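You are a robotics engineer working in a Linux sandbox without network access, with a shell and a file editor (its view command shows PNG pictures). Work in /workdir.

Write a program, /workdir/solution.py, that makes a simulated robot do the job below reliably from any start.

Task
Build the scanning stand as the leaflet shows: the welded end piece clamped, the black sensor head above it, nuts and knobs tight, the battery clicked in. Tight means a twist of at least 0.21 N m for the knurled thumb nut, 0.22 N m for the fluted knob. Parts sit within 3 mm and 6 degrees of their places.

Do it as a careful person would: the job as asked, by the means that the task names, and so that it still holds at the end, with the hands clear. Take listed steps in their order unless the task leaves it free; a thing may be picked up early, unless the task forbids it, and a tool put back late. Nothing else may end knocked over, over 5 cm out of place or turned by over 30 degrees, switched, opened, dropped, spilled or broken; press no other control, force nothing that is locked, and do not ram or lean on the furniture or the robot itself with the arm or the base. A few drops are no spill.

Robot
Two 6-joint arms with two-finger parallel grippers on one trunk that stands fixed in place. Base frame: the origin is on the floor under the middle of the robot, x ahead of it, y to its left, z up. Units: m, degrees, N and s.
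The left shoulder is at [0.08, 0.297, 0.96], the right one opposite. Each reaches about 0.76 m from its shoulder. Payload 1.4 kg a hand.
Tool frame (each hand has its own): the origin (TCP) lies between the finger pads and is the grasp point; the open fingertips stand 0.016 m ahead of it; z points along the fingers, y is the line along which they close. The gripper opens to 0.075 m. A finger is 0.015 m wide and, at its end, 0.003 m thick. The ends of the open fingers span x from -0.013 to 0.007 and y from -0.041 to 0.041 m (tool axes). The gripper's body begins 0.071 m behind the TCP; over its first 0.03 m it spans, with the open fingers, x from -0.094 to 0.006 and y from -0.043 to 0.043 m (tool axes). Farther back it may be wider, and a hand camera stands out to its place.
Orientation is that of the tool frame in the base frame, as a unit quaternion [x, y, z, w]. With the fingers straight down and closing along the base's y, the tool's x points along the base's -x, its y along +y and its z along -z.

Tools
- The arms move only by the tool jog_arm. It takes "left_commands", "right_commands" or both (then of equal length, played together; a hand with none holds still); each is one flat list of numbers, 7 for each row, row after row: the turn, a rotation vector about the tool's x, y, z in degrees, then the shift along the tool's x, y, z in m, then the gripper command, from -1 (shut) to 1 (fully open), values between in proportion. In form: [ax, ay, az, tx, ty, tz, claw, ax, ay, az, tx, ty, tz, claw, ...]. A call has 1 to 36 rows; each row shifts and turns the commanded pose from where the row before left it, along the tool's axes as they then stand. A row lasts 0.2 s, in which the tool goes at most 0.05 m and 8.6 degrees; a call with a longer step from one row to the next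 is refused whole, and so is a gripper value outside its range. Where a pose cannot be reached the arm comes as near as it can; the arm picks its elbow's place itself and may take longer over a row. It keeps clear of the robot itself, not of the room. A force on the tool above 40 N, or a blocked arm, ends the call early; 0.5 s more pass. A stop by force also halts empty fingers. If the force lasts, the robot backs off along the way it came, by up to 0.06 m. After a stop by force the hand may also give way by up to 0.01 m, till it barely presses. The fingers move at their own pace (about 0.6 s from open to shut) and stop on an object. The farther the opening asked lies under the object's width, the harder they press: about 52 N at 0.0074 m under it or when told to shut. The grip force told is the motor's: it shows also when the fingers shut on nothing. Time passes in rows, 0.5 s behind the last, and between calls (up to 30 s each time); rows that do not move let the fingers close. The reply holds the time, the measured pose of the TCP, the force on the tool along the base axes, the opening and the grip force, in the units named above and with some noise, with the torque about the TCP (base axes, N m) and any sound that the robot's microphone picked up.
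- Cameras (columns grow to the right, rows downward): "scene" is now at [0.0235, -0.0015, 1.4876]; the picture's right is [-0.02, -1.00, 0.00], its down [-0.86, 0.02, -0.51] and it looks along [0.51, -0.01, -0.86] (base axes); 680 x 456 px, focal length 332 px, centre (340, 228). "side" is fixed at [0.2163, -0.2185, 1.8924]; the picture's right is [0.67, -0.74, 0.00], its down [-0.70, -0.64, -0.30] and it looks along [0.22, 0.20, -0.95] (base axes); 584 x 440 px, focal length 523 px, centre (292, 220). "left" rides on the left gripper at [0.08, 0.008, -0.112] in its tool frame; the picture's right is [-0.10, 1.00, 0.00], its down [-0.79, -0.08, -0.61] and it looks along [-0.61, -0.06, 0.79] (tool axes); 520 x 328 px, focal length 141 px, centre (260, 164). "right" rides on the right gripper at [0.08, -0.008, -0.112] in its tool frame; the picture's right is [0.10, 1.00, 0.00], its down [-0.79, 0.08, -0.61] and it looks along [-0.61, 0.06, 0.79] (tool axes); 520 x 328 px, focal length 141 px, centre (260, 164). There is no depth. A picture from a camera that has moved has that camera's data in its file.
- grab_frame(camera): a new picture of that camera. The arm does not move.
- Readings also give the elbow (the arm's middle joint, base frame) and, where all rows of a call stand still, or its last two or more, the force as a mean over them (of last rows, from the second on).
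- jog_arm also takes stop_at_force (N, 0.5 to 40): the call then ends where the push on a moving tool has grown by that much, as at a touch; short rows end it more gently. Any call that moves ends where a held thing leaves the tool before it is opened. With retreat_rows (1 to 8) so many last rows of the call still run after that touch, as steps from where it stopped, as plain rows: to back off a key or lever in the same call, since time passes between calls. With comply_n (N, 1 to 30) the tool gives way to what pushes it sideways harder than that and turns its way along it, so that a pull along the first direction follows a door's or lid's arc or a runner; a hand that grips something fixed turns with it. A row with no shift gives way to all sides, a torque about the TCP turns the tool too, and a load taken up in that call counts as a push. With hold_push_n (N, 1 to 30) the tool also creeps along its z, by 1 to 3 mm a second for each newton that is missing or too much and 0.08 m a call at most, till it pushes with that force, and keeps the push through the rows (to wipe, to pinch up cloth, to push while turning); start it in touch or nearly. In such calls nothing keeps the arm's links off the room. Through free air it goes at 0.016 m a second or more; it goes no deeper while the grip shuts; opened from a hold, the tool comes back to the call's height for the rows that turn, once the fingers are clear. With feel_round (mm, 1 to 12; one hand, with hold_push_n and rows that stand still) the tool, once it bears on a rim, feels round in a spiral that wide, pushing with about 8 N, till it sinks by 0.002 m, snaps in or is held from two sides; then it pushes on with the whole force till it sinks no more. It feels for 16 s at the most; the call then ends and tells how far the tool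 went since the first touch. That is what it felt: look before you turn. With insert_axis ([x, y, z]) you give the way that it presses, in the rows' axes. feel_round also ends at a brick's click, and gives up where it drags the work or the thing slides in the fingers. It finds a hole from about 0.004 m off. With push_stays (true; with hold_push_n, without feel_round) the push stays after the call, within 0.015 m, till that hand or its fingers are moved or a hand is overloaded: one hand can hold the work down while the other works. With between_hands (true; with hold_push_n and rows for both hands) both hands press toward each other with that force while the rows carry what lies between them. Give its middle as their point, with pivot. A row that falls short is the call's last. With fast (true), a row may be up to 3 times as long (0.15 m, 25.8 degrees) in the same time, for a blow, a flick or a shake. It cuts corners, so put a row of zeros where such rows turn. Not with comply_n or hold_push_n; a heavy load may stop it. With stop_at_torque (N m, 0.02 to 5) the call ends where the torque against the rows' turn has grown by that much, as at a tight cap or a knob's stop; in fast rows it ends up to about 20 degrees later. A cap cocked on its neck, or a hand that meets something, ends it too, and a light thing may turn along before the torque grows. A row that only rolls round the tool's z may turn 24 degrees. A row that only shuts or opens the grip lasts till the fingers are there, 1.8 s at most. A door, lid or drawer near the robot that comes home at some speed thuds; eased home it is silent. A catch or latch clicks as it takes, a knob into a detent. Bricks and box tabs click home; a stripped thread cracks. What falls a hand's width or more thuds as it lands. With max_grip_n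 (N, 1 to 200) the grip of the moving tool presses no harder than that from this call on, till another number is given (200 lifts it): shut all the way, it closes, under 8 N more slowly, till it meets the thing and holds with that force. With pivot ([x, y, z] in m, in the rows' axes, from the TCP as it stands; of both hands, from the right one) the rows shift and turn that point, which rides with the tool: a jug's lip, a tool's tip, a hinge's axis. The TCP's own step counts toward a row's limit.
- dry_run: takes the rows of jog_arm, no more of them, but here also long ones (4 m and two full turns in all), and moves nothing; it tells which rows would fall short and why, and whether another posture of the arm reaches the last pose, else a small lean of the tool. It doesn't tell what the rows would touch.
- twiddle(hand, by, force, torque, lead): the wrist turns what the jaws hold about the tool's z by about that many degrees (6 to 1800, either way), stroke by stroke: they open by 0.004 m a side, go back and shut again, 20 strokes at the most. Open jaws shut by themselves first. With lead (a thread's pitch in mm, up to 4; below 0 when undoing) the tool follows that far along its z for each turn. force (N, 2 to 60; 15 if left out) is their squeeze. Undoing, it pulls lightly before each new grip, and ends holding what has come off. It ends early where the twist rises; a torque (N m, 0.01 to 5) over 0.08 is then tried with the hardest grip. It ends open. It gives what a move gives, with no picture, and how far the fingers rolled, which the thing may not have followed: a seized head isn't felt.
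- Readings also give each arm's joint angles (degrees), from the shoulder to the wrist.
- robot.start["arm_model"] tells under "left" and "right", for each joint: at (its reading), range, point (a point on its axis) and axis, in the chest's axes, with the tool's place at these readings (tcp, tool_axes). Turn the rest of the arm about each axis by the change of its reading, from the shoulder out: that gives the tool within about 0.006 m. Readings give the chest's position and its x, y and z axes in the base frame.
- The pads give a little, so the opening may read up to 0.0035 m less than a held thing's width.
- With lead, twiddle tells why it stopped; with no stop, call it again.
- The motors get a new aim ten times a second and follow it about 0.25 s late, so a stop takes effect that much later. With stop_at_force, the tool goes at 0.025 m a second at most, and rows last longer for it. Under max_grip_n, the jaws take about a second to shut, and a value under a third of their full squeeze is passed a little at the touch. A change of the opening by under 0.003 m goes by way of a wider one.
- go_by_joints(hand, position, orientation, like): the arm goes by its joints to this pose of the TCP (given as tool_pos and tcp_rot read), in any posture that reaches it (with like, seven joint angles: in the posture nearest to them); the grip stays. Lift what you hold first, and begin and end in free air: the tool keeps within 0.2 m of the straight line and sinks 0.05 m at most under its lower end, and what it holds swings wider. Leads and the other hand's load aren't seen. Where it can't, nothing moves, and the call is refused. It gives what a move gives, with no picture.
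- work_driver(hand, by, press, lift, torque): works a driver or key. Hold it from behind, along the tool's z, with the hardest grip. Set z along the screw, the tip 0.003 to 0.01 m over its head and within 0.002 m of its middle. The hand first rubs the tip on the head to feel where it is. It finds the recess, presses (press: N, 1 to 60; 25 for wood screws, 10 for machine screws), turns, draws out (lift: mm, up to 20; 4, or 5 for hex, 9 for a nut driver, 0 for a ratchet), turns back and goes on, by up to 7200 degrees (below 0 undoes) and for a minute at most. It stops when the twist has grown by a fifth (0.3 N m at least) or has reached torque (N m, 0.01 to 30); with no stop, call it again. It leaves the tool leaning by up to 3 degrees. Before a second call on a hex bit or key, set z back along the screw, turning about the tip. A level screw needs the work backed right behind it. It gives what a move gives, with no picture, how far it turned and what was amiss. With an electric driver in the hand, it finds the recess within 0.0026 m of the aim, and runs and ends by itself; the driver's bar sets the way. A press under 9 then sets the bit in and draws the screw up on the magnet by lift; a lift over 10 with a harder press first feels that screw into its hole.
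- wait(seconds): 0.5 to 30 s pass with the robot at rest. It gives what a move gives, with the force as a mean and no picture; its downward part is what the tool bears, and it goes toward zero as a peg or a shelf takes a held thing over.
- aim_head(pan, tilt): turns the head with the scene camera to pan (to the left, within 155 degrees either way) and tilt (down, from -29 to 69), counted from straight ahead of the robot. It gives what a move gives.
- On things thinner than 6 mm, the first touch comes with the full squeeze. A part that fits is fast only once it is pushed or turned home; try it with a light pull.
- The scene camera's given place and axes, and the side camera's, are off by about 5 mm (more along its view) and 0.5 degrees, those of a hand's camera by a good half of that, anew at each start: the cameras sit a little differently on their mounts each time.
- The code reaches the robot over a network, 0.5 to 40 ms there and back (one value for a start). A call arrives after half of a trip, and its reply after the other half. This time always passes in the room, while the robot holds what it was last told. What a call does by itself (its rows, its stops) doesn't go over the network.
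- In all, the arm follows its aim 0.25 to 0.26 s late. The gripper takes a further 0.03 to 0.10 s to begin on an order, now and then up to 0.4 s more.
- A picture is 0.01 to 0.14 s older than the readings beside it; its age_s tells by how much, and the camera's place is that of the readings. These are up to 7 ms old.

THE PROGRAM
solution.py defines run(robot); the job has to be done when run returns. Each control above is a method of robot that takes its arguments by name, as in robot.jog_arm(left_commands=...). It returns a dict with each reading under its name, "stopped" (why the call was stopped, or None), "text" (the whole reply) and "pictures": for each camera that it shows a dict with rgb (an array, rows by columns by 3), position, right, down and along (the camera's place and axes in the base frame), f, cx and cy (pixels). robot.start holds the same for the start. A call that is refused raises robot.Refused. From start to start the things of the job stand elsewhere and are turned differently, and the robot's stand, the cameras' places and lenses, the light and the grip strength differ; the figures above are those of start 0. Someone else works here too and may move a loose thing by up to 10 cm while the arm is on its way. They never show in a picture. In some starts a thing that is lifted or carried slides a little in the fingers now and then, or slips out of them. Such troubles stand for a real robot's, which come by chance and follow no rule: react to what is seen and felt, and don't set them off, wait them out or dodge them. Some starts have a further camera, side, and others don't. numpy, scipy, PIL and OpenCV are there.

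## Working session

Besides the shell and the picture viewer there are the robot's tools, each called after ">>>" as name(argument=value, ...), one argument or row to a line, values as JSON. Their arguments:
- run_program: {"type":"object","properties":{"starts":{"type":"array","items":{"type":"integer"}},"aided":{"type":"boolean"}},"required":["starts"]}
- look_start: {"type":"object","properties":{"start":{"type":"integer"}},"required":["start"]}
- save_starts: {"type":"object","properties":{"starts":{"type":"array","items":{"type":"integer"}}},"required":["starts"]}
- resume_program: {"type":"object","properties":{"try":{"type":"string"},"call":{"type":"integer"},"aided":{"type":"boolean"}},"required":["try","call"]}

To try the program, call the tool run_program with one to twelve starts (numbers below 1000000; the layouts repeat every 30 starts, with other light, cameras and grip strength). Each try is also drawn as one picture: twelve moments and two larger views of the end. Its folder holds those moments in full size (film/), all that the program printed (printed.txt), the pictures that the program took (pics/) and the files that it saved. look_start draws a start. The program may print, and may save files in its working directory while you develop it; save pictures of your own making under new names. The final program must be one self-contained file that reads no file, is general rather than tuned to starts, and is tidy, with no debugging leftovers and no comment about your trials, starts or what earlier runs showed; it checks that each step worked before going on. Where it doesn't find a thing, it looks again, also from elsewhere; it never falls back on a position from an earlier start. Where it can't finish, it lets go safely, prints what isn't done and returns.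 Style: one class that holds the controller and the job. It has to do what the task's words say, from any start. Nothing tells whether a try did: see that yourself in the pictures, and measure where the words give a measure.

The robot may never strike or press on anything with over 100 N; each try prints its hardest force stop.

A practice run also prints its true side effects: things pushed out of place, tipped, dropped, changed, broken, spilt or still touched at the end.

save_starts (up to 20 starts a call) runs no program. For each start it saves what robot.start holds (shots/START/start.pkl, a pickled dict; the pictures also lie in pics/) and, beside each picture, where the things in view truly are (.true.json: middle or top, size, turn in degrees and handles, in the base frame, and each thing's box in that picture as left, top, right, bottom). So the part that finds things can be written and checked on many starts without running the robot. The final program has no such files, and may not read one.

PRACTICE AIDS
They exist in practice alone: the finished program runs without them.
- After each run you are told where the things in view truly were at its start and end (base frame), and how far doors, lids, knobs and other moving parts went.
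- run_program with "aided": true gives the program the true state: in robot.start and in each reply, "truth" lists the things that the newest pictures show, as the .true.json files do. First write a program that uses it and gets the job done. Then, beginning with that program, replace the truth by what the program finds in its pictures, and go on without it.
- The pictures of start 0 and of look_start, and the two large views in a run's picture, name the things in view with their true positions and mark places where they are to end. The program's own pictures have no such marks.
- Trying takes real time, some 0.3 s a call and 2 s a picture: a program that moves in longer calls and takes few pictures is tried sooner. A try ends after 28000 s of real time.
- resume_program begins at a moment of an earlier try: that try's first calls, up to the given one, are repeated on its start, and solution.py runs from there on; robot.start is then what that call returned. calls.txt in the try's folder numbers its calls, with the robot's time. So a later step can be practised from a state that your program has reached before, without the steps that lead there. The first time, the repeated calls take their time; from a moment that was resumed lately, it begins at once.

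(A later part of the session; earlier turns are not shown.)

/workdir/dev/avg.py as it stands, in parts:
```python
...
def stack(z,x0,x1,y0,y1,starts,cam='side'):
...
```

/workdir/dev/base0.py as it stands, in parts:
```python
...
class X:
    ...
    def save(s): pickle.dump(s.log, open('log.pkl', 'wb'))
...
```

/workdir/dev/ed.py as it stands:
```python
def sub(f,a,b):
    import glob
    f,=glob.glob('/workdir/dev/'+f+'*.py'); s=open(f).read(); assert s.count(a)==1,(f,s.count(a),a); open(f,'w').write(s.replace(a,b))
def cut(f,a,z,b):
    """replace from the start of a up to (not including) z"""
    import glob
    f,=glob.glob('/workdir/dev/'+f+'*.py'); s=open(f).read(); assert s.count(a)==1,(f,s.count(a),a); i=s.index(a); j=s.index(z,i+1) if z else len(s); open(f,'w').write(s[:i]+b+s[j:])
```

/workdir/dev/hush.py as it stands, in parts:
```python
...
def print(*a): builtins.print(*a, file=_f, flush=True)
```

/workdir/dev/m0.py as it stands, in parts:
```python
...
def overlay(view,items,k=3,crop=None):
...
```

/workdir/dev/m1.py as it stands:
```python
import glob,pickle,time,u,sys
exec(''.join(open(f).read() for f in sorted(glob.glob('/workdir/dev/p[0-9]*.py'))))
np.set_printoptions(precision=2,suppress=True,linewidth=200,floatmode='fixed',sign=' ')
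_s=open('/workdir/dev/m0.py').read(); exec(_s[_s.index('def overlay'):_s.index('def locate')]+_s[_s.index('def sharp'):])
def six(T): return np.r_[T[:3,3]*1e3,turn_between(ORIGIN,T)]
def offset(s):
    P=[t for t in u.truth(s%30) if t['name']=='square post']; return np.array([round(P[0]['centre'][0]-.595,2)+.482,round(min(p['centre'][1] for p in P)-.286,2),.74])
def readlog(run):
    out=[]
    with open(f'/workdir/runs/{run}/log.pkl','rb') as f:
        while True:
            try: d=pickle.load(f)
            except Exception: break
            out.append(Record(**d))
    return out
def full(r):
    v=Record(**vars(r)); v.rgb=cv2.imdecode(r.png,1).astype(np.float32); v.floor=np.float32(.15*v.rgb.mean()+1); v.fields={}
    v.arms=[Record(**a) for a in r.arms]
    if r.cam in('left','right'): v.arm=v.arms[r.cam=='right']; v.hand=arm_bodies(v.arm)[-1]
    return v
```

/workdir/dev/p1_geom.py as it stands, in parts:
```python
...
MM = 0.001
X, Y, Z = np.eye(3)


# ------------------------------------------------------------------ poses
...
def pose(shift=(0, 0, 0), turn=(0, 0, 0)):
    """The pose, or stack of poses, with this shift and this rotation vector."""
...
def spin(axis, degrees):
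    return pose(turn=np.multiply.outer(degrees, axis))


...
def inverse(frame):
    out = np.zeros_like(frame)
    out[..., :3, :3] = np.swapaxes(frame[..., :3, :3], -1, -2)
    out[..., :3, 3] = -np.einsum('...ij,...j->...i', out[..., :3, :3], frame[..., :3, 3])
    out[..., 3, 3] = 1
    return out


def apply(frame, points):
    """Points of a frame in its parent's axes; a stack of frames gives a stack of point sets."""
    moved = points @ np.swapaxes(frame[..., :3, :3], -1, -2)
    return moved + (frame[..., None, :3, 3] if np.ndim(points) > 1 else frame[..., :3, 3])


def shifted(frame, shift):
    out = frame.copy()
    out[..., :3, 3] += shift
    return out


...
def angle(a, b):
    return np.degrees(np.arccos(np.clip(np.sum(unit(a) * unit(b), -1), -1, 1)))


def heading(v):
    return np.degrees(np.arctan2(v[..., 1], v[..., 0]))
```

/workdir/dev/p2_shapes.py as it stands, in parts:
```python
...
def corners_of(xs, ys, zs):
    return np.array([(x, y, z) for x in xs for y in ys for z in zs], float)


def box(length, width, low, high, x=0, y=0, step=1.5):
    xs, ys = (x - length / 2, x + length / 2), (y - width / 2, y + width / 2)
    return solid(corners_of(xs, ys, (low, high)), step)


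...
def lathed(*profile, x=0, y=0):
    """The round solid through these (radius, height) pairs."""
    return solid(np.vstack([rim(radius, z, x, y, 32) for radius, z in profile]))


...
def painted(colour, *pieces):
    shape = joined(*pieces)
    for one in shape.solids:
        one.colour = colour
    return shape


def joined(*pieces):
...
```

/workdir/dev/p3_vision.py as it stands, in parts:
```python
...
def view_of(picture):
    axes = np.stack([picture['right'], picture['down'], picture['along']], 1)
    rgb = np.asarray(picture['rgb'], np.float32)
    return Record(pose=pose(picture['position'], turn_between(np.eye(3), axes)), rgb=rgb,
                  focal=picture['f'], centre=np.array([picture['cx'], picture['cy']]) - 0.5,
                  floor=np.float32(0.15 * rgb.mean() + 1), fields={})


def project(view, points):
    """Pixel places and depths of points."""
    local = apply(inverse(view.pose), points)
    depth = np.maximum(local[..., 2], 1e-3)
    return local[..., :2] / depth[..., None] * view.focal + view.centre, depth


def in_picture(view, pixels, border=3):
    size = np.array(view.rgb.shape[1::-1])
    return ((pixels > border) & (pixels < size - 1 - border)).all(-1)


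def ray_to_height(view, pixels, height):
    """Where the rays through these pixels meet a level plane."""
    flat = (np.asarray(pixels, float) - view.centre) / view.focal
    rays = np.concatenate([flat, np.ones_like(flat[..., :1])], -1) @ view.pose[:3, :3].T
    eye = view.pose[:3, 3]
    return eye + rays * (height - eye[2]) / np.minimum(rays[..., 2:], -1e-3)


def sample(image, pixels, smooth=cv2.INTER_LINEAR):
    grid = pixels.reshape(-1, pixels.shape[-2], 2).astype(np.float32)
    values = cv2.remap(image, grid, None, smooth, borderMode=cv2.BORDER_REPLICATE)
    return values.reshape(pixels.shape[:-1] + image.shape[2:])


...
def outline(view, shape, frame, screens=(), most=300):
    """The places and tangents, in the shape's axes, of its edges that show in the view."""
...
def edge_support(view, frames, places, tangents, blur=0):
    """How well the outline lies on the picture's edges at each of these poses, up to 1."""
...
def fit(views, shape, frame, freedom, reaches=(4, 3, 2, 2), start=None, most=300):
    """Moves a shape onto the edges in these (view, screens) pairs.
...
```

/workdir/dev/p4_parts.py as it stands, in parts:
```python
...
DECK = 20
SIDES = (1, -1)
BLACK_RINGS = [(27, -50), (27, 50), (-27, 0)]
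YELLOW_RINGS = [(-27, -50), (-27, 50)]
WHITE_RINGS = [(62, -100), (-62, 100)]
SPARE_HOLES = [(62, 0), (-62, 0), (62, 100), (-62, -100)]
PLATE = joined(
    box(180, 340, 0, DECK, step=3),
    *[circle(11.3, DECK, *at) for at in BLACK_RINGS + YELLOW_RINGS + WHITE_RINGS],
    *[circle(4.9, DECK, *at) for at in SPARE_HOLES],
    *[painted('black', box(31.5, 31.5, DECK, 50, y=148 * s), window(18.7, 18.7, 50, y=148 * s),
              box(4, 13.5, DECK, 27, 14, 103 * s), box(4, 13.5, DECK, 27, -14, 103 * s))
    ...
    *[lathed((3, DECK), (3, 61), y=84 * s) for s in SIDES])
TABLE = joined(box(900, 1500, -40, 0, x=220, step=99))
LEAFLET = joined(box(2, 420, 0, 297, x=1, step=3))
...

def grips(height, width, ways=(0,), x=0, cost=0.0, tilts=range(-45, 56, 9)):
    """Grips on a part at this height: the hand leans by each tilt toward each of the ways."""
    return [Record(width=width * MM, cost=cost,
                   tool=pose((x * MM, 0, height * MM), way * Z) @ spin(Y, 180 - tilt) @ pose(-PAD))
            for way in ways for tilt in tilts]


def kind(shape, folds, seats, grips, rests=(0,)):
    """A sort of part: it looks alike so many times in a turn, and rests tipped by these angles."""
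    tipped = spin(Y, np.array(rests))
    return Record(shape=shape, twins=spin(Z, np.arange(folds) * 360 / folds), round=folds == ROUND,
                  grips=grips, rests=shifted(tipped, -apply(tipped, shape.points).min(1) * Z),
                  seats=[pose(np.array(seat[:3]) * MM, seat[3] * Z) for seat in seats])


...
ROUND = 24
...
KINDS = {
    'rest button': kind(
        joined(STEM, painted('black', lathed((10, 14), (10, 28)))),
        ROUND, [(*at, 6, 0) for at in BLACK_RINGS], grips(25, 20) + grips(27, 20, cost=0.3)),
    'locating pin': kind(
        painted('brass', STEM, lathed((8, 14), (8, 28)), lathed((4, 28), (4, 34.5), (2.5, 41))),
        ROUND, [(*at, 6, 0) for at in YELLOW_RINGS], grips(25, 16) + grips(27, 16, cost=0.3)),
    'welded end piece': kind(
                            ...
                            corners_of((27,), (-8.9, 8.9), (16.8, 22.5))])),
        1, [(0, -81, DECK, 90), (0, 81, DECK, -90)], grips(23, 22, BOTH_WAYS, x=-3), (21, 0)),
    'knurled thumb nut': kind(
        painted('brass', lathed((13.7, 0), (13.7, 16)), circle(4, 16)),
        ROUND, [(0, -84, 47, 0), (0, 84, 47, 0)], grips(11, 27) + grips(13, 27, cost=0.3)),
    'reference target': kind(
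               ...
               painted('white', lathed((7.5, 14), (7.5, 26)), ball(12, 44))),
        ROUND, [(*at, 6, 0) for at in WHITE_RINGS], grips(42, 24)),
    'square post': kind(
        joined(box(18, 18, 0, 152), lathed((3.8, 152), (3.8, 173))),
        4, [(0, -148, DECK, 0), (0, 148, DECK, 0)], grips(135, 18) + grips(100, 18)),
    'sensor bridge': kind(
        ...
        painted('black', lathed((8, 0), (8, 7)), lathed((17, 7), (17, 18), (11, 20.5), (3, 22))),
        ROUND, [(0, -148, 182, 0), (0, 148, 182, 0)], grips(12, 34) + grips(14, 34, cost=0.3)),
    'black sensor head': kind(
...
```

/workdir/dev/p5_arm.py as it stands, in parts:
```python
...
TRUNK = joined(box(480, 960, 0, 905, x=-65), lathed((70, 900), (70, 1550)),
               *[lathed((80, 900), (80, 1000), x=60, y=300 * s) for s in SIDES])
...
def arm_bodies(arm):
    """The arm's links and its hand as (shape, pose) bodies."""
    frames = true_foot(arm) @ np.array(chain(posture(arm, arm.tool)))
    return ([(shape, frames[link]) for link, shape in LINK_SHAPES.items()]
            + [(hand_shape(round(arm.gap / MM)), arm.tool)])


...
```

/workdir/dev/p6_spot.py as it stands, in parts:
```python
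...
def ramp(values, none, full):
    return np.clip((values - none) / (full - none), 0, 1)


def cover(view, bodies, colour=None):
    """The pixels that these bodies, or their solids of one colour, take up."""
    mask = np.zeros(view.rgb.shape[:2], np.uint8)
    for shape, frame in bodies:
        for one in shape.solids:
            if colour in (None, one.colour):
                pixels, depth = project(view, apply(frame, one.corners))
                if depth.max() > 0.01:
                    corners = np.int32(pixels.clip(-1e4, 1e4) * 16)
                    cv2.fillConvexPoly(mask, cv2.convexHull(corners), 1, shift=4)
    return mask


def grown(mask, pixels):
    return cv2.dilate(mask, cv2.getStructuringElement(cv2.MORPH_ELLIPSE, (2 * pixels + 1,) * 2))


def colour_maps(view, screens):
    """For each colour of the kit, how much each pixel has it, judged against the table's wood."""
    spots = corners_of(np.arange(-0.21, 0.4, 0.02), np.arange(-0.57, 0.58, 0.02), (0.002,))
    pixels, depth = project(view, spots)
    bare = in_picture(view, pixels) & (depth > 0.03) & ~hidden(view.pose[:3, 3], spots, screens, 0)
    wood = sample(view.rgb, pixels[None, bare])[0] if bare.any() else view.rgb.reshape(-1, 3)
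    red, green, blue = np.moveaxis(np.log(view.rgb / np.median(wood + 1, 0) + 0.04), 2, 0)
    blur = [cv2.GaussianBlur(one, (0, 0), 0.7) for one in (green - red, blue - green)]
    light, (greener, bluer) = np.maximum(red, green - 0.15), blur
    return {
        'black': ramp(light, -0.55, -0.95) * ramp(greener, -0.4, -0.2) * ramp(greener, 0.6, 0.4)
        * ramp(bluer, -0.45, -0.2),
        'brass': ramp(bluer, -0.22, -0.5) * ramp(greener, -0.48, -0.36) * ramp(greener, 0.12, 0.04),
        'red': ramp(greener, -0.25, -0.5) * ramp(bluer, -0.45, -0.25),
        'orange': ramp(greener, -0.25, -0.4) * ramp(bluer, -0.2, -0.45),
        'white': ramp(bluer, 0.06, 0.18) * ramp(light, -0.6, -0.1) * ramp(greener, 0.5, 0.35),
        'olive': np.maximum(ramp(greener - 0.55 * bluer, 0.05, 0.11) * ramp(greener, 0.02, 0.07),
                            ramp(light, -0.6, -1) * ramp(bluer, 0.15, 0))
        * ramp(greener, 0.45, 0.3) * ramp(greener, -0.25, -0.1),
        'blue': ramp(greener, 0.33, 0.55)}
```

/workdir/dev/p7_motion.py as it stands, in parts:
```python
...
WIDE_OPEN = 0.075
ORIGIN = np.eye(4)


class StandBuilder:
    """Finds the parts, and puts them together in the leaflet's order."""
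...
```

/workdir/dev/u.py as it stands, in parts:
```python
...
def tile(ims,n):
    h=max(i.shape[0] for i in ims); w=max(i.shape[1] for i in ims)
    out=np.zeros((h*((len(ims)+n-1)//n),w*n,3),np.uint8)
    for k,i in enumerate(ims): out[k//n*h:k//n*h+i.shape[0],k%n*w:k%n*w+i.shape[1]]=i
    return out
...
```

View /workdir/v/a.png

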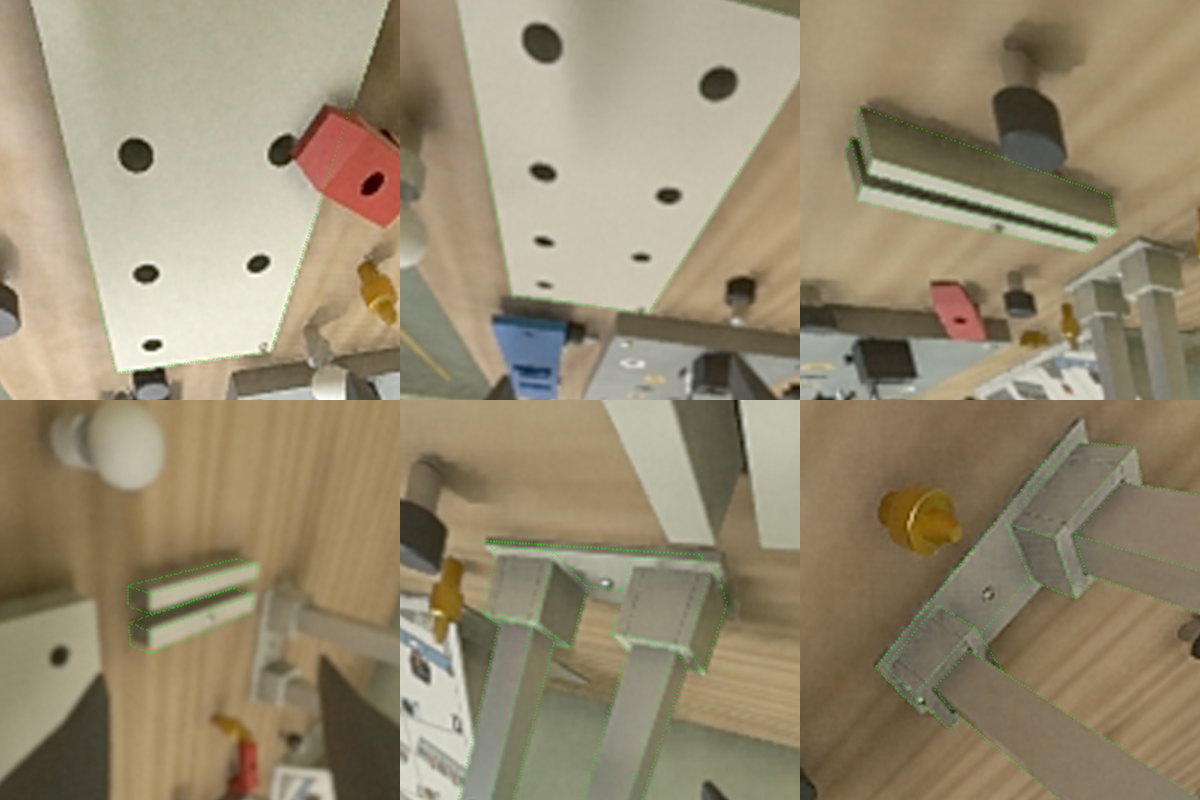

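```bash
cd /workdir/dev; rm -f ../v/*; python3 - <<'E'
from ed import *
cut('p4','TABLE = joined','def grips','''TABLE = joined(box(712, 1280, -40, 0, x=124, step=99))
LEAFLET = joined(box(2, 420, 0, 297, x=1, step=3))
RACKS = joined(
    box(88.5, 184, 0, 19, -121, 310, step=3),
    box(95, 12, 0, 16.5, 7.5, 371.5), box(95, 12, 0, 16.5, 7.5, 392),
    box(38, 102, 0, 4, 113, 318), *[box(28.5, 28.5, 4, 27, 113, 318 + 32 * s) for s in SIDES],
    box(12, 180, 0, 4, -156), *[box(70, 12, 0, 14, -156, 90 * s) for s in SIDES])
POST_RACK = pose([(113 * MM, (318 + 32 * s) * MM, 4 * MM) for s in SIDES])

# What has the colour of a part on the plate and the racks without being one.
MARKS = joined(
    *[lathed((11.5, DECK - 1), (11.5, DECK), x=x, y=y)
      for x, y in BLACK_RINGS + YELLOW_RINGS + WHITE_RINGS],
    *[lathed((5.5, DECK - 1), (5.5, DECK), x=x, y=y)
      for x, y in SPARE_HOLES + [(x, y) for x in (-76, 76) for y in (-156, 156)]
      + [(x, y) for x in (-145, -97) for y in (239, 287, 335, 383)]],
    *[piece for s in SIDES for piece in (box(31.5, 31.5, DECK, 50, y=148 * s),
                                         box(32, 13.5, DECK, 27, y=103 * s))],
    box(95, 9, 0, 16.5, 7.5, 382))


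''')
cut('p4','def kind(','PAD =','''def kind(shape, folds, seats, grips, rests=(0 * Y,)):
    """A sort of part: it looks alike so many times in a turn, and rests tipped in these ways."""
    tipped = pose(turn=rests)
    return Record(shape=shape, twins=spin(Z, np.arange(folds) * 360 / folds), round=folds == ROUND,
                  colour=next(one.colour for one in shape.solids if one.colour), grips=grips,
                  rests=shifted(tipped, -apply(tipped, shape.points).min(1) * Z),
                  seats=[pose(np.array(seat[:3]) * MM, seat[3] * Z) for seat in seats])


''')
sub('p4',"grips(25, 20) + grips(27, 20, cost=0.3)),","grips(25, 20) + grips(27, 20, cost=0.3),\n        (0 * Y, 90 * Y, 70 * Y, 180 * Y)),")
sub('p4',"grips(25, 16) + grips(27, 16, cost=0.3)),","grips(25, 16) + grips(27, 16, cost=0.3),\n        (0 * Y, 90 * Y)),")
sub('p4',"x=-3), (21, 0)),","x=-3),\n        (21 * Y, 0 * Y, 90 * X, -90 * X, 180 * X)),")
sub('p4',"grips(11, 27) + grips(13, 27, cost=0.3)),","grips(11, 27) + grips(13, 27, cost=0.3),\n        (0 * Y, 90 * Y)),")
sub('p4',"grips(42, 24)),","grips(42, 24), (0 * Y, 81 * Y)),")
sub('p4',"joined(box(18, 18, 0, 152), lathed((3.8, 152), (3.8, 173))),","joined(painted('white', box(18, 18, 0, 152)), lathed((3.8, 152), (3.8, 173))),")
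sub('p4',"grips(135, 18) + grips(100, 18)),","grips(135, 18) + grips(100, 18),\n        (0 * Y, 90 * Y)),")
sub('p4',"grips(12, 34) + grips(14, 34, cost=0.3)),","grips(12, 34) + grips(14, 34, cost=0.3),\n        (0 * Y, 38 * Y, 180 * Y)),")
E
cat >> p6_spot.py <<'E'
def evidence(view, bodies):
    """For each colour: 1 where it shows unexplained, -1 where not, near 0 where things confuse."""
    fixed = [(PLATE, ORIGIN), (RACKS, ORIGIN)]
    rows, columns = np.indices(view.rgb.shape[:2])
    ground = ray_to_height(view, np.dstack([columns, rows]), 0.015) - TABLE.middle
    on_table = (np.abs(ground[..., :2]) < TABLE.solids[0].half[:2] + 0.01).all(-1)
    grey = grown(cover(view, fixed), 2) > 0
    busy = (grown(cover(view, bodies + [(MARKS, ORIGIN)]), 2) > 0) | ~on_table
    maps = {}
    for colour, share in view.colours.items():
        confusing = busy | grey & (colour in ('white', 'olive'))
        trust = np.where(share > 0.5, np.where(confusing, 0.1, 1), np.where(busy, 0.3, 1))
        maps[colour] = np.float32((2 * share - 1) * trust)
    return maps


def likeness(view, maps, kind, frame, screens=(), slide=0.0):
    """How much the picture looks like the part at this pose, up to about 2.

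    The part may slide level by this share of its size in the picture; its best pose comes second.
    """
    middle = apply(frame, kind.shape.middle)
    pixels, depth = project(view, apply(frame, kind.shape.points))
    places, tangents = outline(view, kind.shape, frame, screens, 100)
    if depth.min() < 0.02 or len(places) < 6:
        return 0.0, frame
    corner, size = np.floor(pixels.min(0)) - 5, np.int32(np.ptp(pixels, axis=0)) + 12
    crop = Record(pose=view.pose, focal=view.focal, centre=view.centre - corner,
                  rgb=np.empty((*size[::-1], 0)))
    inside = cover(crop, [(kind.shape, frame)], kind.colour)
    whole = grown(cover(crop, [(kind.shape, frame)]), 1)
    steps = np.linspace(-1, 1, 11) * slide * np.sqrt(whole.sum()) if slide else (0,)
    shifts = corners_of(steps, steps, (0,))[:, None, :2]

    def over(mask):
        spots = np.argwhere(mask)[:, ::-1] + corner
        return sample(maps[kind.colour], spots[::len(spots) // 250 + 1] + shifts)

    if not inside.any():
        return 0.0, frame
    frames = shifted(np.repeat(frame[None], len(shifts), 0), ray_to_height(
        view, project(view, middle)[0] + shifts[:, 0], middle[2]) - middle if slide else 0)
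    score = (over(inside).mean(1) - 1.5 * over(grown(whole, 2) - whole).clip(0, 1).mean(1)
             + 1.5 * edge_support(view, frames, places, tangents, 1 if slide else 0))
    return score.max(), frames[np.argmax(score)]


def ground_height(points):
    """The height of the table, the plate or the peg block under these points."""
    heights = np.zeros(points.shape[:-1])
    for one in (PLATE.solids[0], RACKS.solids[0]):
        heights[(np.abs(points - one.middle) < one.half)[..., :2].all(-1)] = 2 * one.half[2]
    return heights


def blobs(view, maps, kind, centre, reach, most):
    """Places within reach of the centre where the part's colour gathers."""
    steps, found = np.arange(-reach, reach, 3 * MM), []
    for level in (0, DECK * MM):
        grid = corners_of(centre[0] + steps, centre[1] + steps, (level,))
        grid = grid.reshape(len(steps), len(steps), 3)
        pixels, depth = project(view, grid + min(kind.shape.middle[2], 0.035) * Z)
        share = sample(maps[kind.colour], pixels) * (in_picture(view, pixels) & (depth > 0.03))
        width = np.sort(np.ptp(kind.shape.points, axis=0))[1:].mean() / (3 * MM)
        share = cv2.GaussianBlur(ramp(share, 0.12, 1), (0, 0), 0.25 * width)
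        peaks = (share >= cv2.dilate(share, np.ones((5, 5)))) & (share > 0.12)
        if level:
            peaks &= ground_height(grid) > 0
        found += zip(share[peaks], grid[peaks])
    return [place for _, place in sorted(found, key=lambda one: -one[0])[:most]]


def rest_poses(kind):
    """Poses in which the part can lie with its middle over the origin, and how odd each is."""
    for number, rest in enumerate(kind.rests):
        folds = len(kind.twins) if abs(rest[2, 2]) > 0.99 else 1
        step = 5 if kind.shape.radius > 0.1 else 15 if number == 0 else 30
        for yaw in np.arange(0, 360 / folds - 1, step):
            frame = spin(Z, yaw) @ rest
            yield shifted(frame, -apply(frame, kind.shape.middle) * (1, 1, 0)), 0.15 * (
                rest[2, 2] < 0.9)


def settled(shots, kind, frame, tip=1.0, rise=1.5 * MM):
    """The part's likeness and pose after a fit to these (view, maps, screens) shots."""
    freedom = np.diag([6 * MM, 6 * MM, rise, tip, tip, 12])
    frame = fit([(view, screens) for view, _, screens in shots], kind.shape, frame, freedom,
                (4, 3, 2, 2) if len(shots) > 1 else (3, 2, 2, 2)).pose
    return np.mean([likeness(view, maps, kind, frame, screens)[0]
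                    for view, maps, screens in shots]), frame


def best_pose(shots, kind, place):
    """The likeness and pose of a part that rests about here."""
    view, maps, _ = shots[0]
    guesses = [(*likeness(view, maps, kind, shifted(frame, place), slide=0.4), odd)
               for frame, odd in rest_poses(kind)]
    guesses.sort(key=lambda one: one[2] - one[0])
    rise = 10 * MM if kind.shape.radius > 0.1 else 1.5 * MM
    fits = [(*settled(shots, kind, frame, rise=rise), odd)
            for score, frame, odd in guesses[:2 + 2 * len(shots)] if score > guesses[0][0] - 0.5]
    score, frame, odd = max(fits, key=lambda one: one[0] - one[2])
    return score - odd, frame


E
python3 - <<'E'
from ed import *
sub('p7','ORIGIN = np.eye(4)\n','')
sub('p1','X, Y, Z = np.eye(3)\n','X, Y, Z = np.eye(3)\nORIGIN = np.eye(4)\n')
sub('p2',"    return np.array([(x, y, z) for x in xs for y in ys for z in zs], float)","    return np.stack(np.meshgrid(xs, ys, zs, indexing='ij'), -1).reshape(-1, 3).astype(float)")
E
mv p8_calib.py p80_calib.py
cat > p81_find.py <<'E'
    # --------------------------------------------------- finding parts

    def shots(self, views, without=None):
        """Each view with its colour evidence and with what may hide a part in it."""
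        known = self.fixtures[3:] + [(part.kind.shape, part.pose) for part in self.parts
                                     if part is not without]
        shots = []
        for view in views:
            screens = self.fixtures[1:3] + known + view.robot
            if view.colours is None:
                view.colours = colour_maps(view, screens)
            shots.append((view, evidence(view, known + view.robot), screens))
        return shots

    def lacking(self, name):
        return len(KINDS[name].seats) - sum(part.name == name for part in self.parts)

    def spot(self, views, centre, reach):
        """Adds the lacking parts that show in these views within reach of the centre."""
        for names in SEARCH_ORDER:
            names = [name for name in names if self.lacking(name)]
            shots, found = names and self.shots(views), []
            for name in names:
                kind = KINDS[name]
                found += [(*best_pose(shots, kind, place), name)
                          for place in blobs(*shots[0][:2], kind, centre, reach,
                                             2 + 2 * len(kind.seats))]
                if name == 'square post':
                    found += [(*settled(shots, kind, frame), name) for frame in POST_RACK
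                              if np.linalg.norm((frame[:3, 3] - centre)[:2]) < reach]
            taken = []
            for score, frame, name in sorted(found, key=lambda one: -one[0]):
                body = [(KINDS[name].shape, frame)]
                mask = cover(views[0], body)
                if (score > LIKELY and self.lacking(name)
                        and (mask & cover(views[0], taken)).sum() < 0.35 * mask.sum()):
                    self.parts.append(Record(name=name, kind=KINDS[name], pose=frame, seat=None,
                                             score=score))
                    taken += body

E
cat >> p6_spot.py <<'E'
LIKELY = 0.7

# Large parts are looked for first, so that their patches are not taken for small ones.
SEARCH_ORDER = [('sensor bridge', 'welded end piece', 'square post', 'battery'),
                ('black sensor head', 'strap clamp'),
                ('fluted knob', 'rest button', 'knurled thumb nut', 'locating pin',
                 'reference target')]


E
sed -i 's/floor=np.float32(0.15 \* rgb.mean() + 1), fields={})/floor=np.float32(0.15 * rgb.mean() + 1), fields={}, colours=None)/' p3_vision.py
cat >> m1.py <<'E'
_full=full
def full(r):
    v=_full(r); v.colours=None
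    v.robot=[b for a in v.arms for b in (arm_bodies(a) if a.name!=r.cam else arm_bodies(a)[-1:])]
    return v
def mock(l):
    s=StandBuilder.__new__(StandBuilder); s.parts=[]; s.fixtures=[(TABLE,ORIGIN),(PLATE,ORIGIN),(RACKS,ORIGIN),(LEAFLET,l.leaflet)]; s.chance=np.random.default_rng(0)
    s.arms=[Record(**a,part=None) for a in l.arms]; s.trunk=[(TRUNK,s.arms[0].foot@inverse(s.arms[0].stand))]; return s
def mid(p): return apply(p.pose,p.kind.shape.middle)
def truths(L,s):
    T=[]
    for l in L:
        for t in l.truth:
            n=[k for k in KINDS if k.split()[-1] in t['name']]
            if n and all(np.linalg.norm(np.array(t['centre'])-o['centre'])>.008 for o in T): T.append({**t,'name':n[0],'c':np.array(t['centre'])-offset(s)})
    return T
E
cat > an13.py <<'E'
from m1 import *
ims=[]
for s in (19,12,26,21,10,24,4,15):
    L=readlog(f'010_start{s}'); T=truths(L,s); v=full(L[0]); b=mock(L[0]); t=time.time(); b.spot([v],np.array([.1,0,0]),.64); o=[]
    for p in b.parts:
        m=min(T,key=lambda t:np.linalg.norm(t['c']-mid(p))); d=np.linalg.norm(m['c']-mid(p))*1e3; n=p.name.split()[-1][:4]
        if n in('knob','batt') and d>20: o.append(f'{n}{p.score:.1f}(r{min(np.linalg.norm((a.foot[:3,3]-mid(p))[:2]) for a in b.arms):.2f})'); continue
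        tl=angle(p.pose[:3,2],Z); dy=0 if p.kind.round else (heading(p.pose[:3,0])-m['yaw']+180/len(p.kind.twins))%(360/len(p.kind.twins))-180/len(p.kind.twins)
        o.append(f'{n}{p.score:.1f}'+(f'!{m["name"][-4:]}' if m['name']!=p.name else '')+(f'!d{d:.0f}' if d>6 else '')+(f'!t{tl:.0f}/{m["tilt"]}' if abs(tl-m['tilt'])>8 else '')+(f'!y{dy:.0f}' if abs(dy)>10 else ''))
    print(s,f'{time.time()-t:.0f}s',*o,'LACK',[n for n in KINDS if b.lacking(n)])
    ims.append(overlay(v,[(p.kind.shape,p.pose,[]) for p in b.parts],1.5)[170:500,140:900])
u.save('a',u.tile(ims,2))
E
python3 an13.py
```

```text
19 9s brid1.6!d15 piec1.5!y-179 head1.1 clam1.1!y-180 clam0.9!y179 nut1.6 knob1.4(r0.61) knob1.3(r0.56) pin1.1! nut!d19 pin1.1 targ0.9! pin!d11 targ0.9! nut!d16!t81/0 butt0.7! nut!d365 LACK ['rest button', 'knurled thumb nut', 'square post', 'battery']
12 7s brid1.7!d18 piec1.4!y176 batt0.9(r0.39) clam1.4!y-180 clam1.4!y180 head1.1 nut1.5 butt1.5!head!d125!t70/0 knob1.3(r0.49) butt1.2!d12!t70/0 knob1.1(r0.97) pin1.1! nut!d19 pin1.0 butt1.0 targ1.0! pin!d7 targ0.9! nut!d23!t81/0 LACK ['knurled thumb nut', 'square post']
26 8s brid1.8!d7!t1/23 batt1.5(r0.50) piec1.5 head1.3 clam1.0!y-177 clam1.0 nut1.4 nut1.4 knob1.3(r0.62) knob1.3(r0.58) targ1.1! pin!d10 butt1.0 butt0.8!d11!t90/0 butt0.8!d308!t90/0 LACK ['locating pin', 'reference target', 'square post']
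21 7s brid1.8!d30 piec1.6 batt1.1(r0.59) clam1.4!d13!t0/21!y175 head1.3 clam1.0!y178 nut1.8 targ1.4! pin!d18!t81/0 nut1.3 targ1.2! pin!d7 butt1.2!d13!t0/70 knob1.1(r0.53) knob1.1(r0.96) butt0.9!iece!d147!t70/0 butt0.9 LACK ['locating pin', 'square post']
10 9s piec1.4!y180 brid1.4!d24 clam1.7!y-180 clam1.6!y179 head1.1 nut1.5 butt1.4 knob1.4(r0.45) knob1.3(r0.53) butt1.2 pin1.1 butt1.1!d14!t70/0 targ0.9!head!d268!t81/0 targ0.8! pin!d23!t81/90 LACK ['locating pin', 'knurled thumb nut', 'square post', 'battery']
24 8s brid1.3!d23 piec1.2!d6 batt0.8(r0.64) head1.4 clam1.3!y-179 clam1.3!d16!t0/21 nut1.6 nut1.3 knob1.3(r0.48) butt1.1!d16!t70/0 knob1.1(r0.35) butt1.1!d15!t70/0 butt1.0 targ0.8! pin!d13 LACK ['locating pin', 'reference target', 'square post']
4 9s piec1.4 brid0.8!d21 head1.1 clam0.9!d7!t21/0 butt1.4!head!d182!t70/0 nut1.4 nut1.4 butt1.2 butt1.2 knob1.2(r0.54) pin1.2 targ1.1! pin!d7 knob1.1(r0.98) LACK ['locating pin', 'strap clamp', 'reference target', 'square post', 'battery']
15 7s piec1.6 brid1.3!d25 clam1.4!d7!t21/1!y167 clam1.2!y180 head1.2 knob1.3(r1.01) nut1.3 butt1.3 knob1.2(r0.51) butt1.1 butt1.1!iece!d212 nut1.1 targ1.1! pin!d18!t81/0 targ0.9! pin!d9 LACK ['locating pin', 'square post', 'battery']
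```

```bash
cd /workdir/dev; python3 - <<'E'
from ed import *
sub('p2','''    for one in shape.solids:
        one.colour = colour
''','''    shape.solids = [Record(**{**vars(one), 'colour': colour}) for one in shape.solids]
''')
E
python3 an13.py
```

```text
19 10s brid1.6!d15 piec1.5!y-179 head1.1 clam1.1!y-180 clam0.9!y179 targ1.7 targ1.7 nut1.6 knob1.4(r0.61) knob1.3(r0.56) pin1.1! nut!d19 pin1.1 butt0.7! nut!d365 LACK ['rest button', 'knurled thumb nut', 'square post', 'battery']
12 8s brid1.7!d18 piec1.4!y176 batt0.9(r0.39) clam1.4!y-180 clam1.4!y180 head1.1 targ1.6 nut1.5 butt1.5!head!d125!t70/0 knob1.3(r0.49) butt1.2!d12!t70/0 targ1.2!d16!t0/44 knob1.1(r0.97) pin1.1! nut!d19 pin1.0 butt1.0 LACK ['knurled thumb nut', 'square post']
26 9s brid1.8!d7!t1/23 batt1.5(r0.50) piec1.5 head1.3 clam1.0!y-177 clam1.0 nut1.4 nut1.4 targ1.3 knob1.3(r0.62) knob1.3(r0.58) butt1.0 targ1.0 pin0.9 butt0.8!d11!t90/0 butt0.8!d308!t90/0 LACK ['locating pin', 'square post']
21 9s brid1.8!d30 piec1.6 batt1.1(r0.59) clam1.4!d13!t0/21!y175 head1.3 clam1.0!y178 nut1.8 nut1.3 targ1.3 butt1.2!d13!t0/70 knob1.1(r0.53) knob1.1(r0.96) pin1.1 butt0.9!iece!d147!t70/0 butt0.9 pin0.8 LACK ['reference target', 'square post']
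10 10s piec1.4!y180 brid1.4!d24 clam1.7!y-180 clam1.6!y179 head1.1 nut1.5 targ1.5 butt1.4 knob1.4(r0.45) knob1.3(r0.53) butt1.2 pin1.1 butt1.1!d14!t70/0 targ0.9 nut0.8! pin!d11 LACK ['locating pin', 'square post', 'battery']
24 8s brid1.3!d23 piec1.2!d6 batt0.8(r0.64) head1.4 clam1.3!y-179 clam1.3!d16!t0/21 nut1.6 targ1.4 nut1.3 knob1.3(r0.48) targ1.3 butt1.1!d16!t70/0 knob1.1(r0.35) butt1.1!d15!t70/0 butt1.0 pin0.8 LACK ['locating pin', 'square post']
4 8s piec1.4 brid0.8!d21 head1.1 clam0.9!d7!t21/0 targ1.8 butt1.4!head!d182!t70/0 nut1.4 nut1.4 targ1.3 butt1.2 butt1.2 knob1.2(r0.54) pin1.2 knob1.1(r0.98) pin1.1!d17!t90/0 LACK ['strap clamp', 'square post', 'battery']
15 7s piec1.6 brid1.3!d25 clam1.4!d7!t21/1!y167 clam1.2!y180 head1.2 targ1.4 knob1.3(r1.01) targ1.3 nut1.3 butt1.3 knob1.2(r0.51) butt1.1 butt1.1!iece!d212 nut1.1 LACK ['locating pin', 'square post', 'battery']
```

View /workdir/v/a.png

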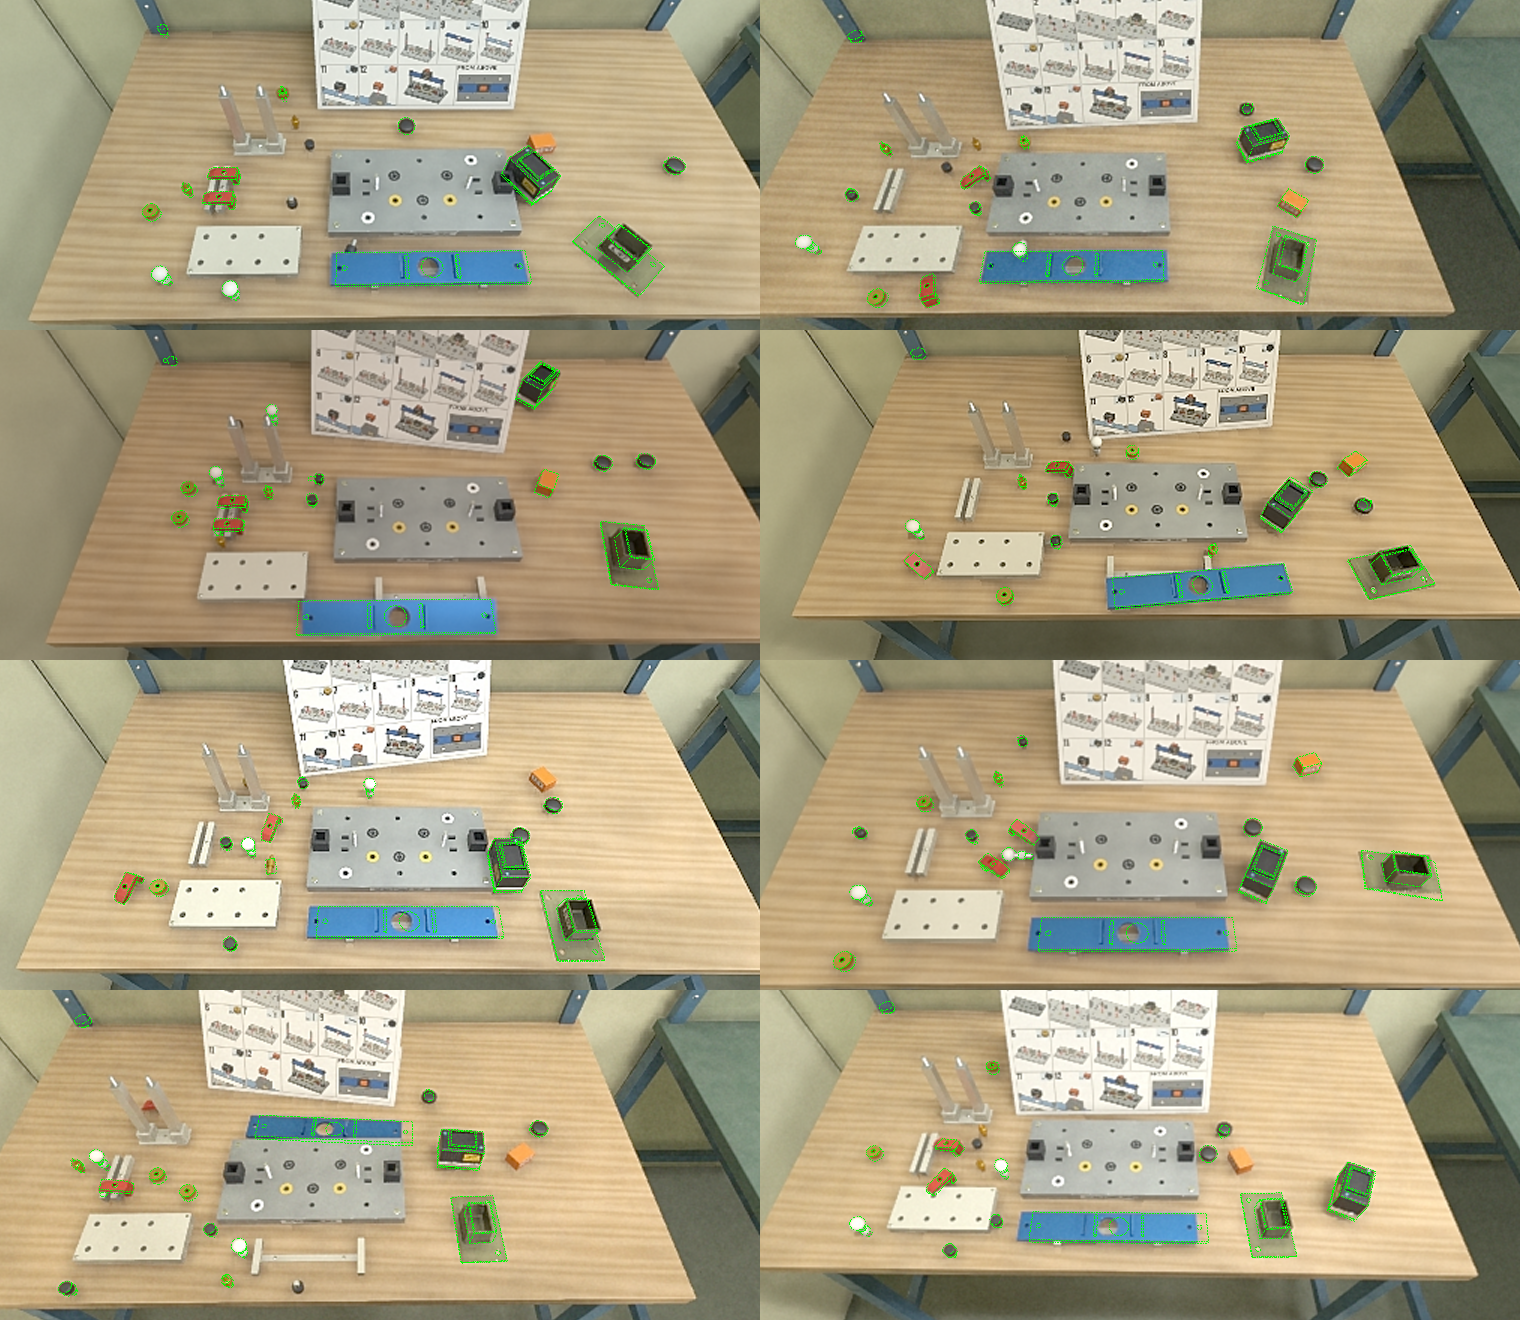

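```bash
cd /workdir/dev; python3 - <<'E'
from ed import *
sub('p6',"'orange': ramp(greener, -0.25, -0.4) * ramp(bluer, -0.2, -0.45),","'orange': ramp(greener, -0.08, -0.2) * ramp(bluer, -0.04, -0.2),\n        'steel': ramp(bluer + greener, 0.04, 0.14) * ramp(light, -1, -0.7),")
sub('p6',"""    on_table = (np.abs(ground[..., :2]) < TABLE.solids[0].half[:2] + 0.01).all(-1)
""","""    on_table = (np.abs(ground[..., :2]) < TABLE.solids[0].half[:2] + 0.01).all(-1)
    on_table &= ground[..., 0] + np.abs(ground[..., 1]) < 0.8
""")
sub('p6',"('white', 'olive'))","('white', 'steel', 'olive'))")
sub('p4',"painted('white', box(18","painted('steel', box(18")
cut('p6','    guesses = [(*likeness','LIKELY','''    guesses = [(*likeness(view, maps, kind, shifted(frame, place), slide=0.45), odd)
               for frame, odd in rest_poses(kind)]
    guesses.sort(key=lambda one: one[2] - one[0])
    rise, fits = 10 * MM if kind.shape.radius > 0.1 else 1.5 * MM, []
    for score, frame, odd in guesses[:2 + 2 * len(shots)]:
        if score >= guesses[0][0] - 0.5:
            frame = likeness(view, maps, kind, frame, slide=0.15)[1]
            score, frame = settled(shots, kind, frame, rise=rise)
            fits.append((score - odd - 0.15 * (place[2] > 0), frame))
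    return max(fits, key=lambda one: one[0])


''')
sub('p6','''            yield shifted(frame, -apply(frame, kind.shape.middle) * (1, 1, 0)), 0.15 * (
                rest[2, 2] < 0.9)''','''            odd = 0.2 * (rest[2, 2] < 0.9)
            yield shifted(frame, -apply(frame, kind.shape.middle) * (1, 1, 0)), odd''')
sub('p6',"""        width = np.sort(np.ptp(kind.shape.points, axis=0))[1:].mean() / (3 * MM)
        share = cv2.GaussianBlur(ramp(share, 0.12, 1), (0, 0), 0.25 * width)
        peaks = (share >= cv2.dilate(share, np.ones((5, 5)))) & (share > 0.12)""","""        share = cv2.GaussianBlur(ramp(share, 0.12, 1), (0, 0), 0.45 * kind.shape.radius / (3 * MM),
                                 borderType=cv2.BORDER_CONSTANT)
        peaks = (share >= cv2.dilate(share, np.ones((5, 5)))) & (share > 0.08)""")
sub('p81',"""                found += [(*best_pose(shots, kind, place), name)
                          for place in blobs(*shots[0][:2], kind, centre, reach,
                                             2 + 2 * len(kind.seats))]""","""                places = blobs(*shots[0][:2], kind, centre, reach)[:len(kind.seats) * 5 - 2]
                found += [(*best_pose(shots, kind, place), name) for place in places]""")
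sub('p6',"centre, reach, most):","centre, reach):")
sub('p6',"key=lambda one: -one[0])[:most]]","key=lambda one: -one[0])]")
E
sed -i "s/(heading(p.pose\[:3,0\])-m\['yaw'\]/(heading(p.pose[:3,0])+180*(n=='clam')-m['yaw']/" an13.py; python3 an13.py
```

```text
19 11s brid2.0!d7 piec1.5!y-179 batt1.1(r0.52) post0.8!head!d503!t90/0 clam1.1 head1.0!d7 clam0.9!y179 targ1.7 targ1.7 nut1.6 knob1.4(r0.62) knob1.3(r0.56) nut1.1 butt1.1 pin1.1 pin0.9 LACK ['rest button', 'square post']
12 11s brid1.8!d7 batt1.7(r0.39) piec1.4 post1.0 post0.8 clam1.5 clam1.4 head1.1 targ1.6 nut1.5 butt1.4!head!d126!t70/0 knob1.3(r0.49) targ1.3!d16!t0/44 butt1.2!d12!t70/0 butt1.0 nut0.9 pin0.9!d10 pin0.8 LACK ['fluted knob']
26 9s brid2.0!t1/23 batt2.0(r0.51) piec1.5!d7!y-176 post0.8!head!d172!t90/0!y13 post0.7 head1.3 clam1.0 clam1.0!y180 nut1.4 nut1.3 targ1.3 knob1.3(r0.62) knob1.2(r0.58) butt1.0 targ0.9 pin0.9 butt0.8!d14!t70/0 LACK ['rest button', 'locating pin']
21 10s brid2.0 batt1.7(r0.59) piec1.6 post0.9 head1.3 clam1.3!d13!t0/21 clam1.0 nut1.8 nut1.3 targ1.3 butt1.2!d13!t0/70 knob1.1(r0.53) pin1.1 knob1.0(r0.48) butt0.9 butt0.8!d12!t70/0 pin0.8 LACK ['reference target', 'square post']
10 10s brid2.0!d7 batt1.7(r0.60) piec1.4!y180 post1.0 post0.8 clam1.6 clam1.5 head1.2 nut1.5 knob1.5(r0.45) butt1.4 targ1.4 knob1.3(r0.53) butt1.2 pin1.1 butt1.0!d14!t70/0 targ1.0 nut0.7! pin!d11 LACK ['locating pin']
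24 8s brid2.0!d8 batt1.4(r0.64) piec1.4!d7 post0.8 head1.4 clam1.4 clam1.3 nut1.6 targ1.4 nut1.3 knob1.3(r0.48) targ1.2 knob1.1(r0.35) butt1.1!d16!t70/0 butt1.0!d15!t70/0 butt1.0 pin0.8 LACK ['locating pin', 'square post']
4 8s batt1.6(r0.47) piec1.4!y180 brid1.3!d8 post0.9 post0.8 head1.1 clam1.0!d7!t21/0!y-179 targ1.8 nut1.4 nut1.4 knob1.3(r0.65) butt1.3 targ1.3 butt1.2 pin1.2 knob1.1(r0.54) pin0.9!d16!t90/0 butt0.7!t0/180 LACK ['strap clamp']
15 7s brid1.9!d9 batt1.7(r0.47) piec1.5 clam1.4!d7!t21/1!y-13 clam1.3 head1.2 targ1.4 targ1.3 butt1.3 nut1.3 knob1.1(r0.51) butt1.1 nut1.1 knob1.1(r0.56) butt1.0 pin0.7 LACK ['locating pin', 'square post']
```

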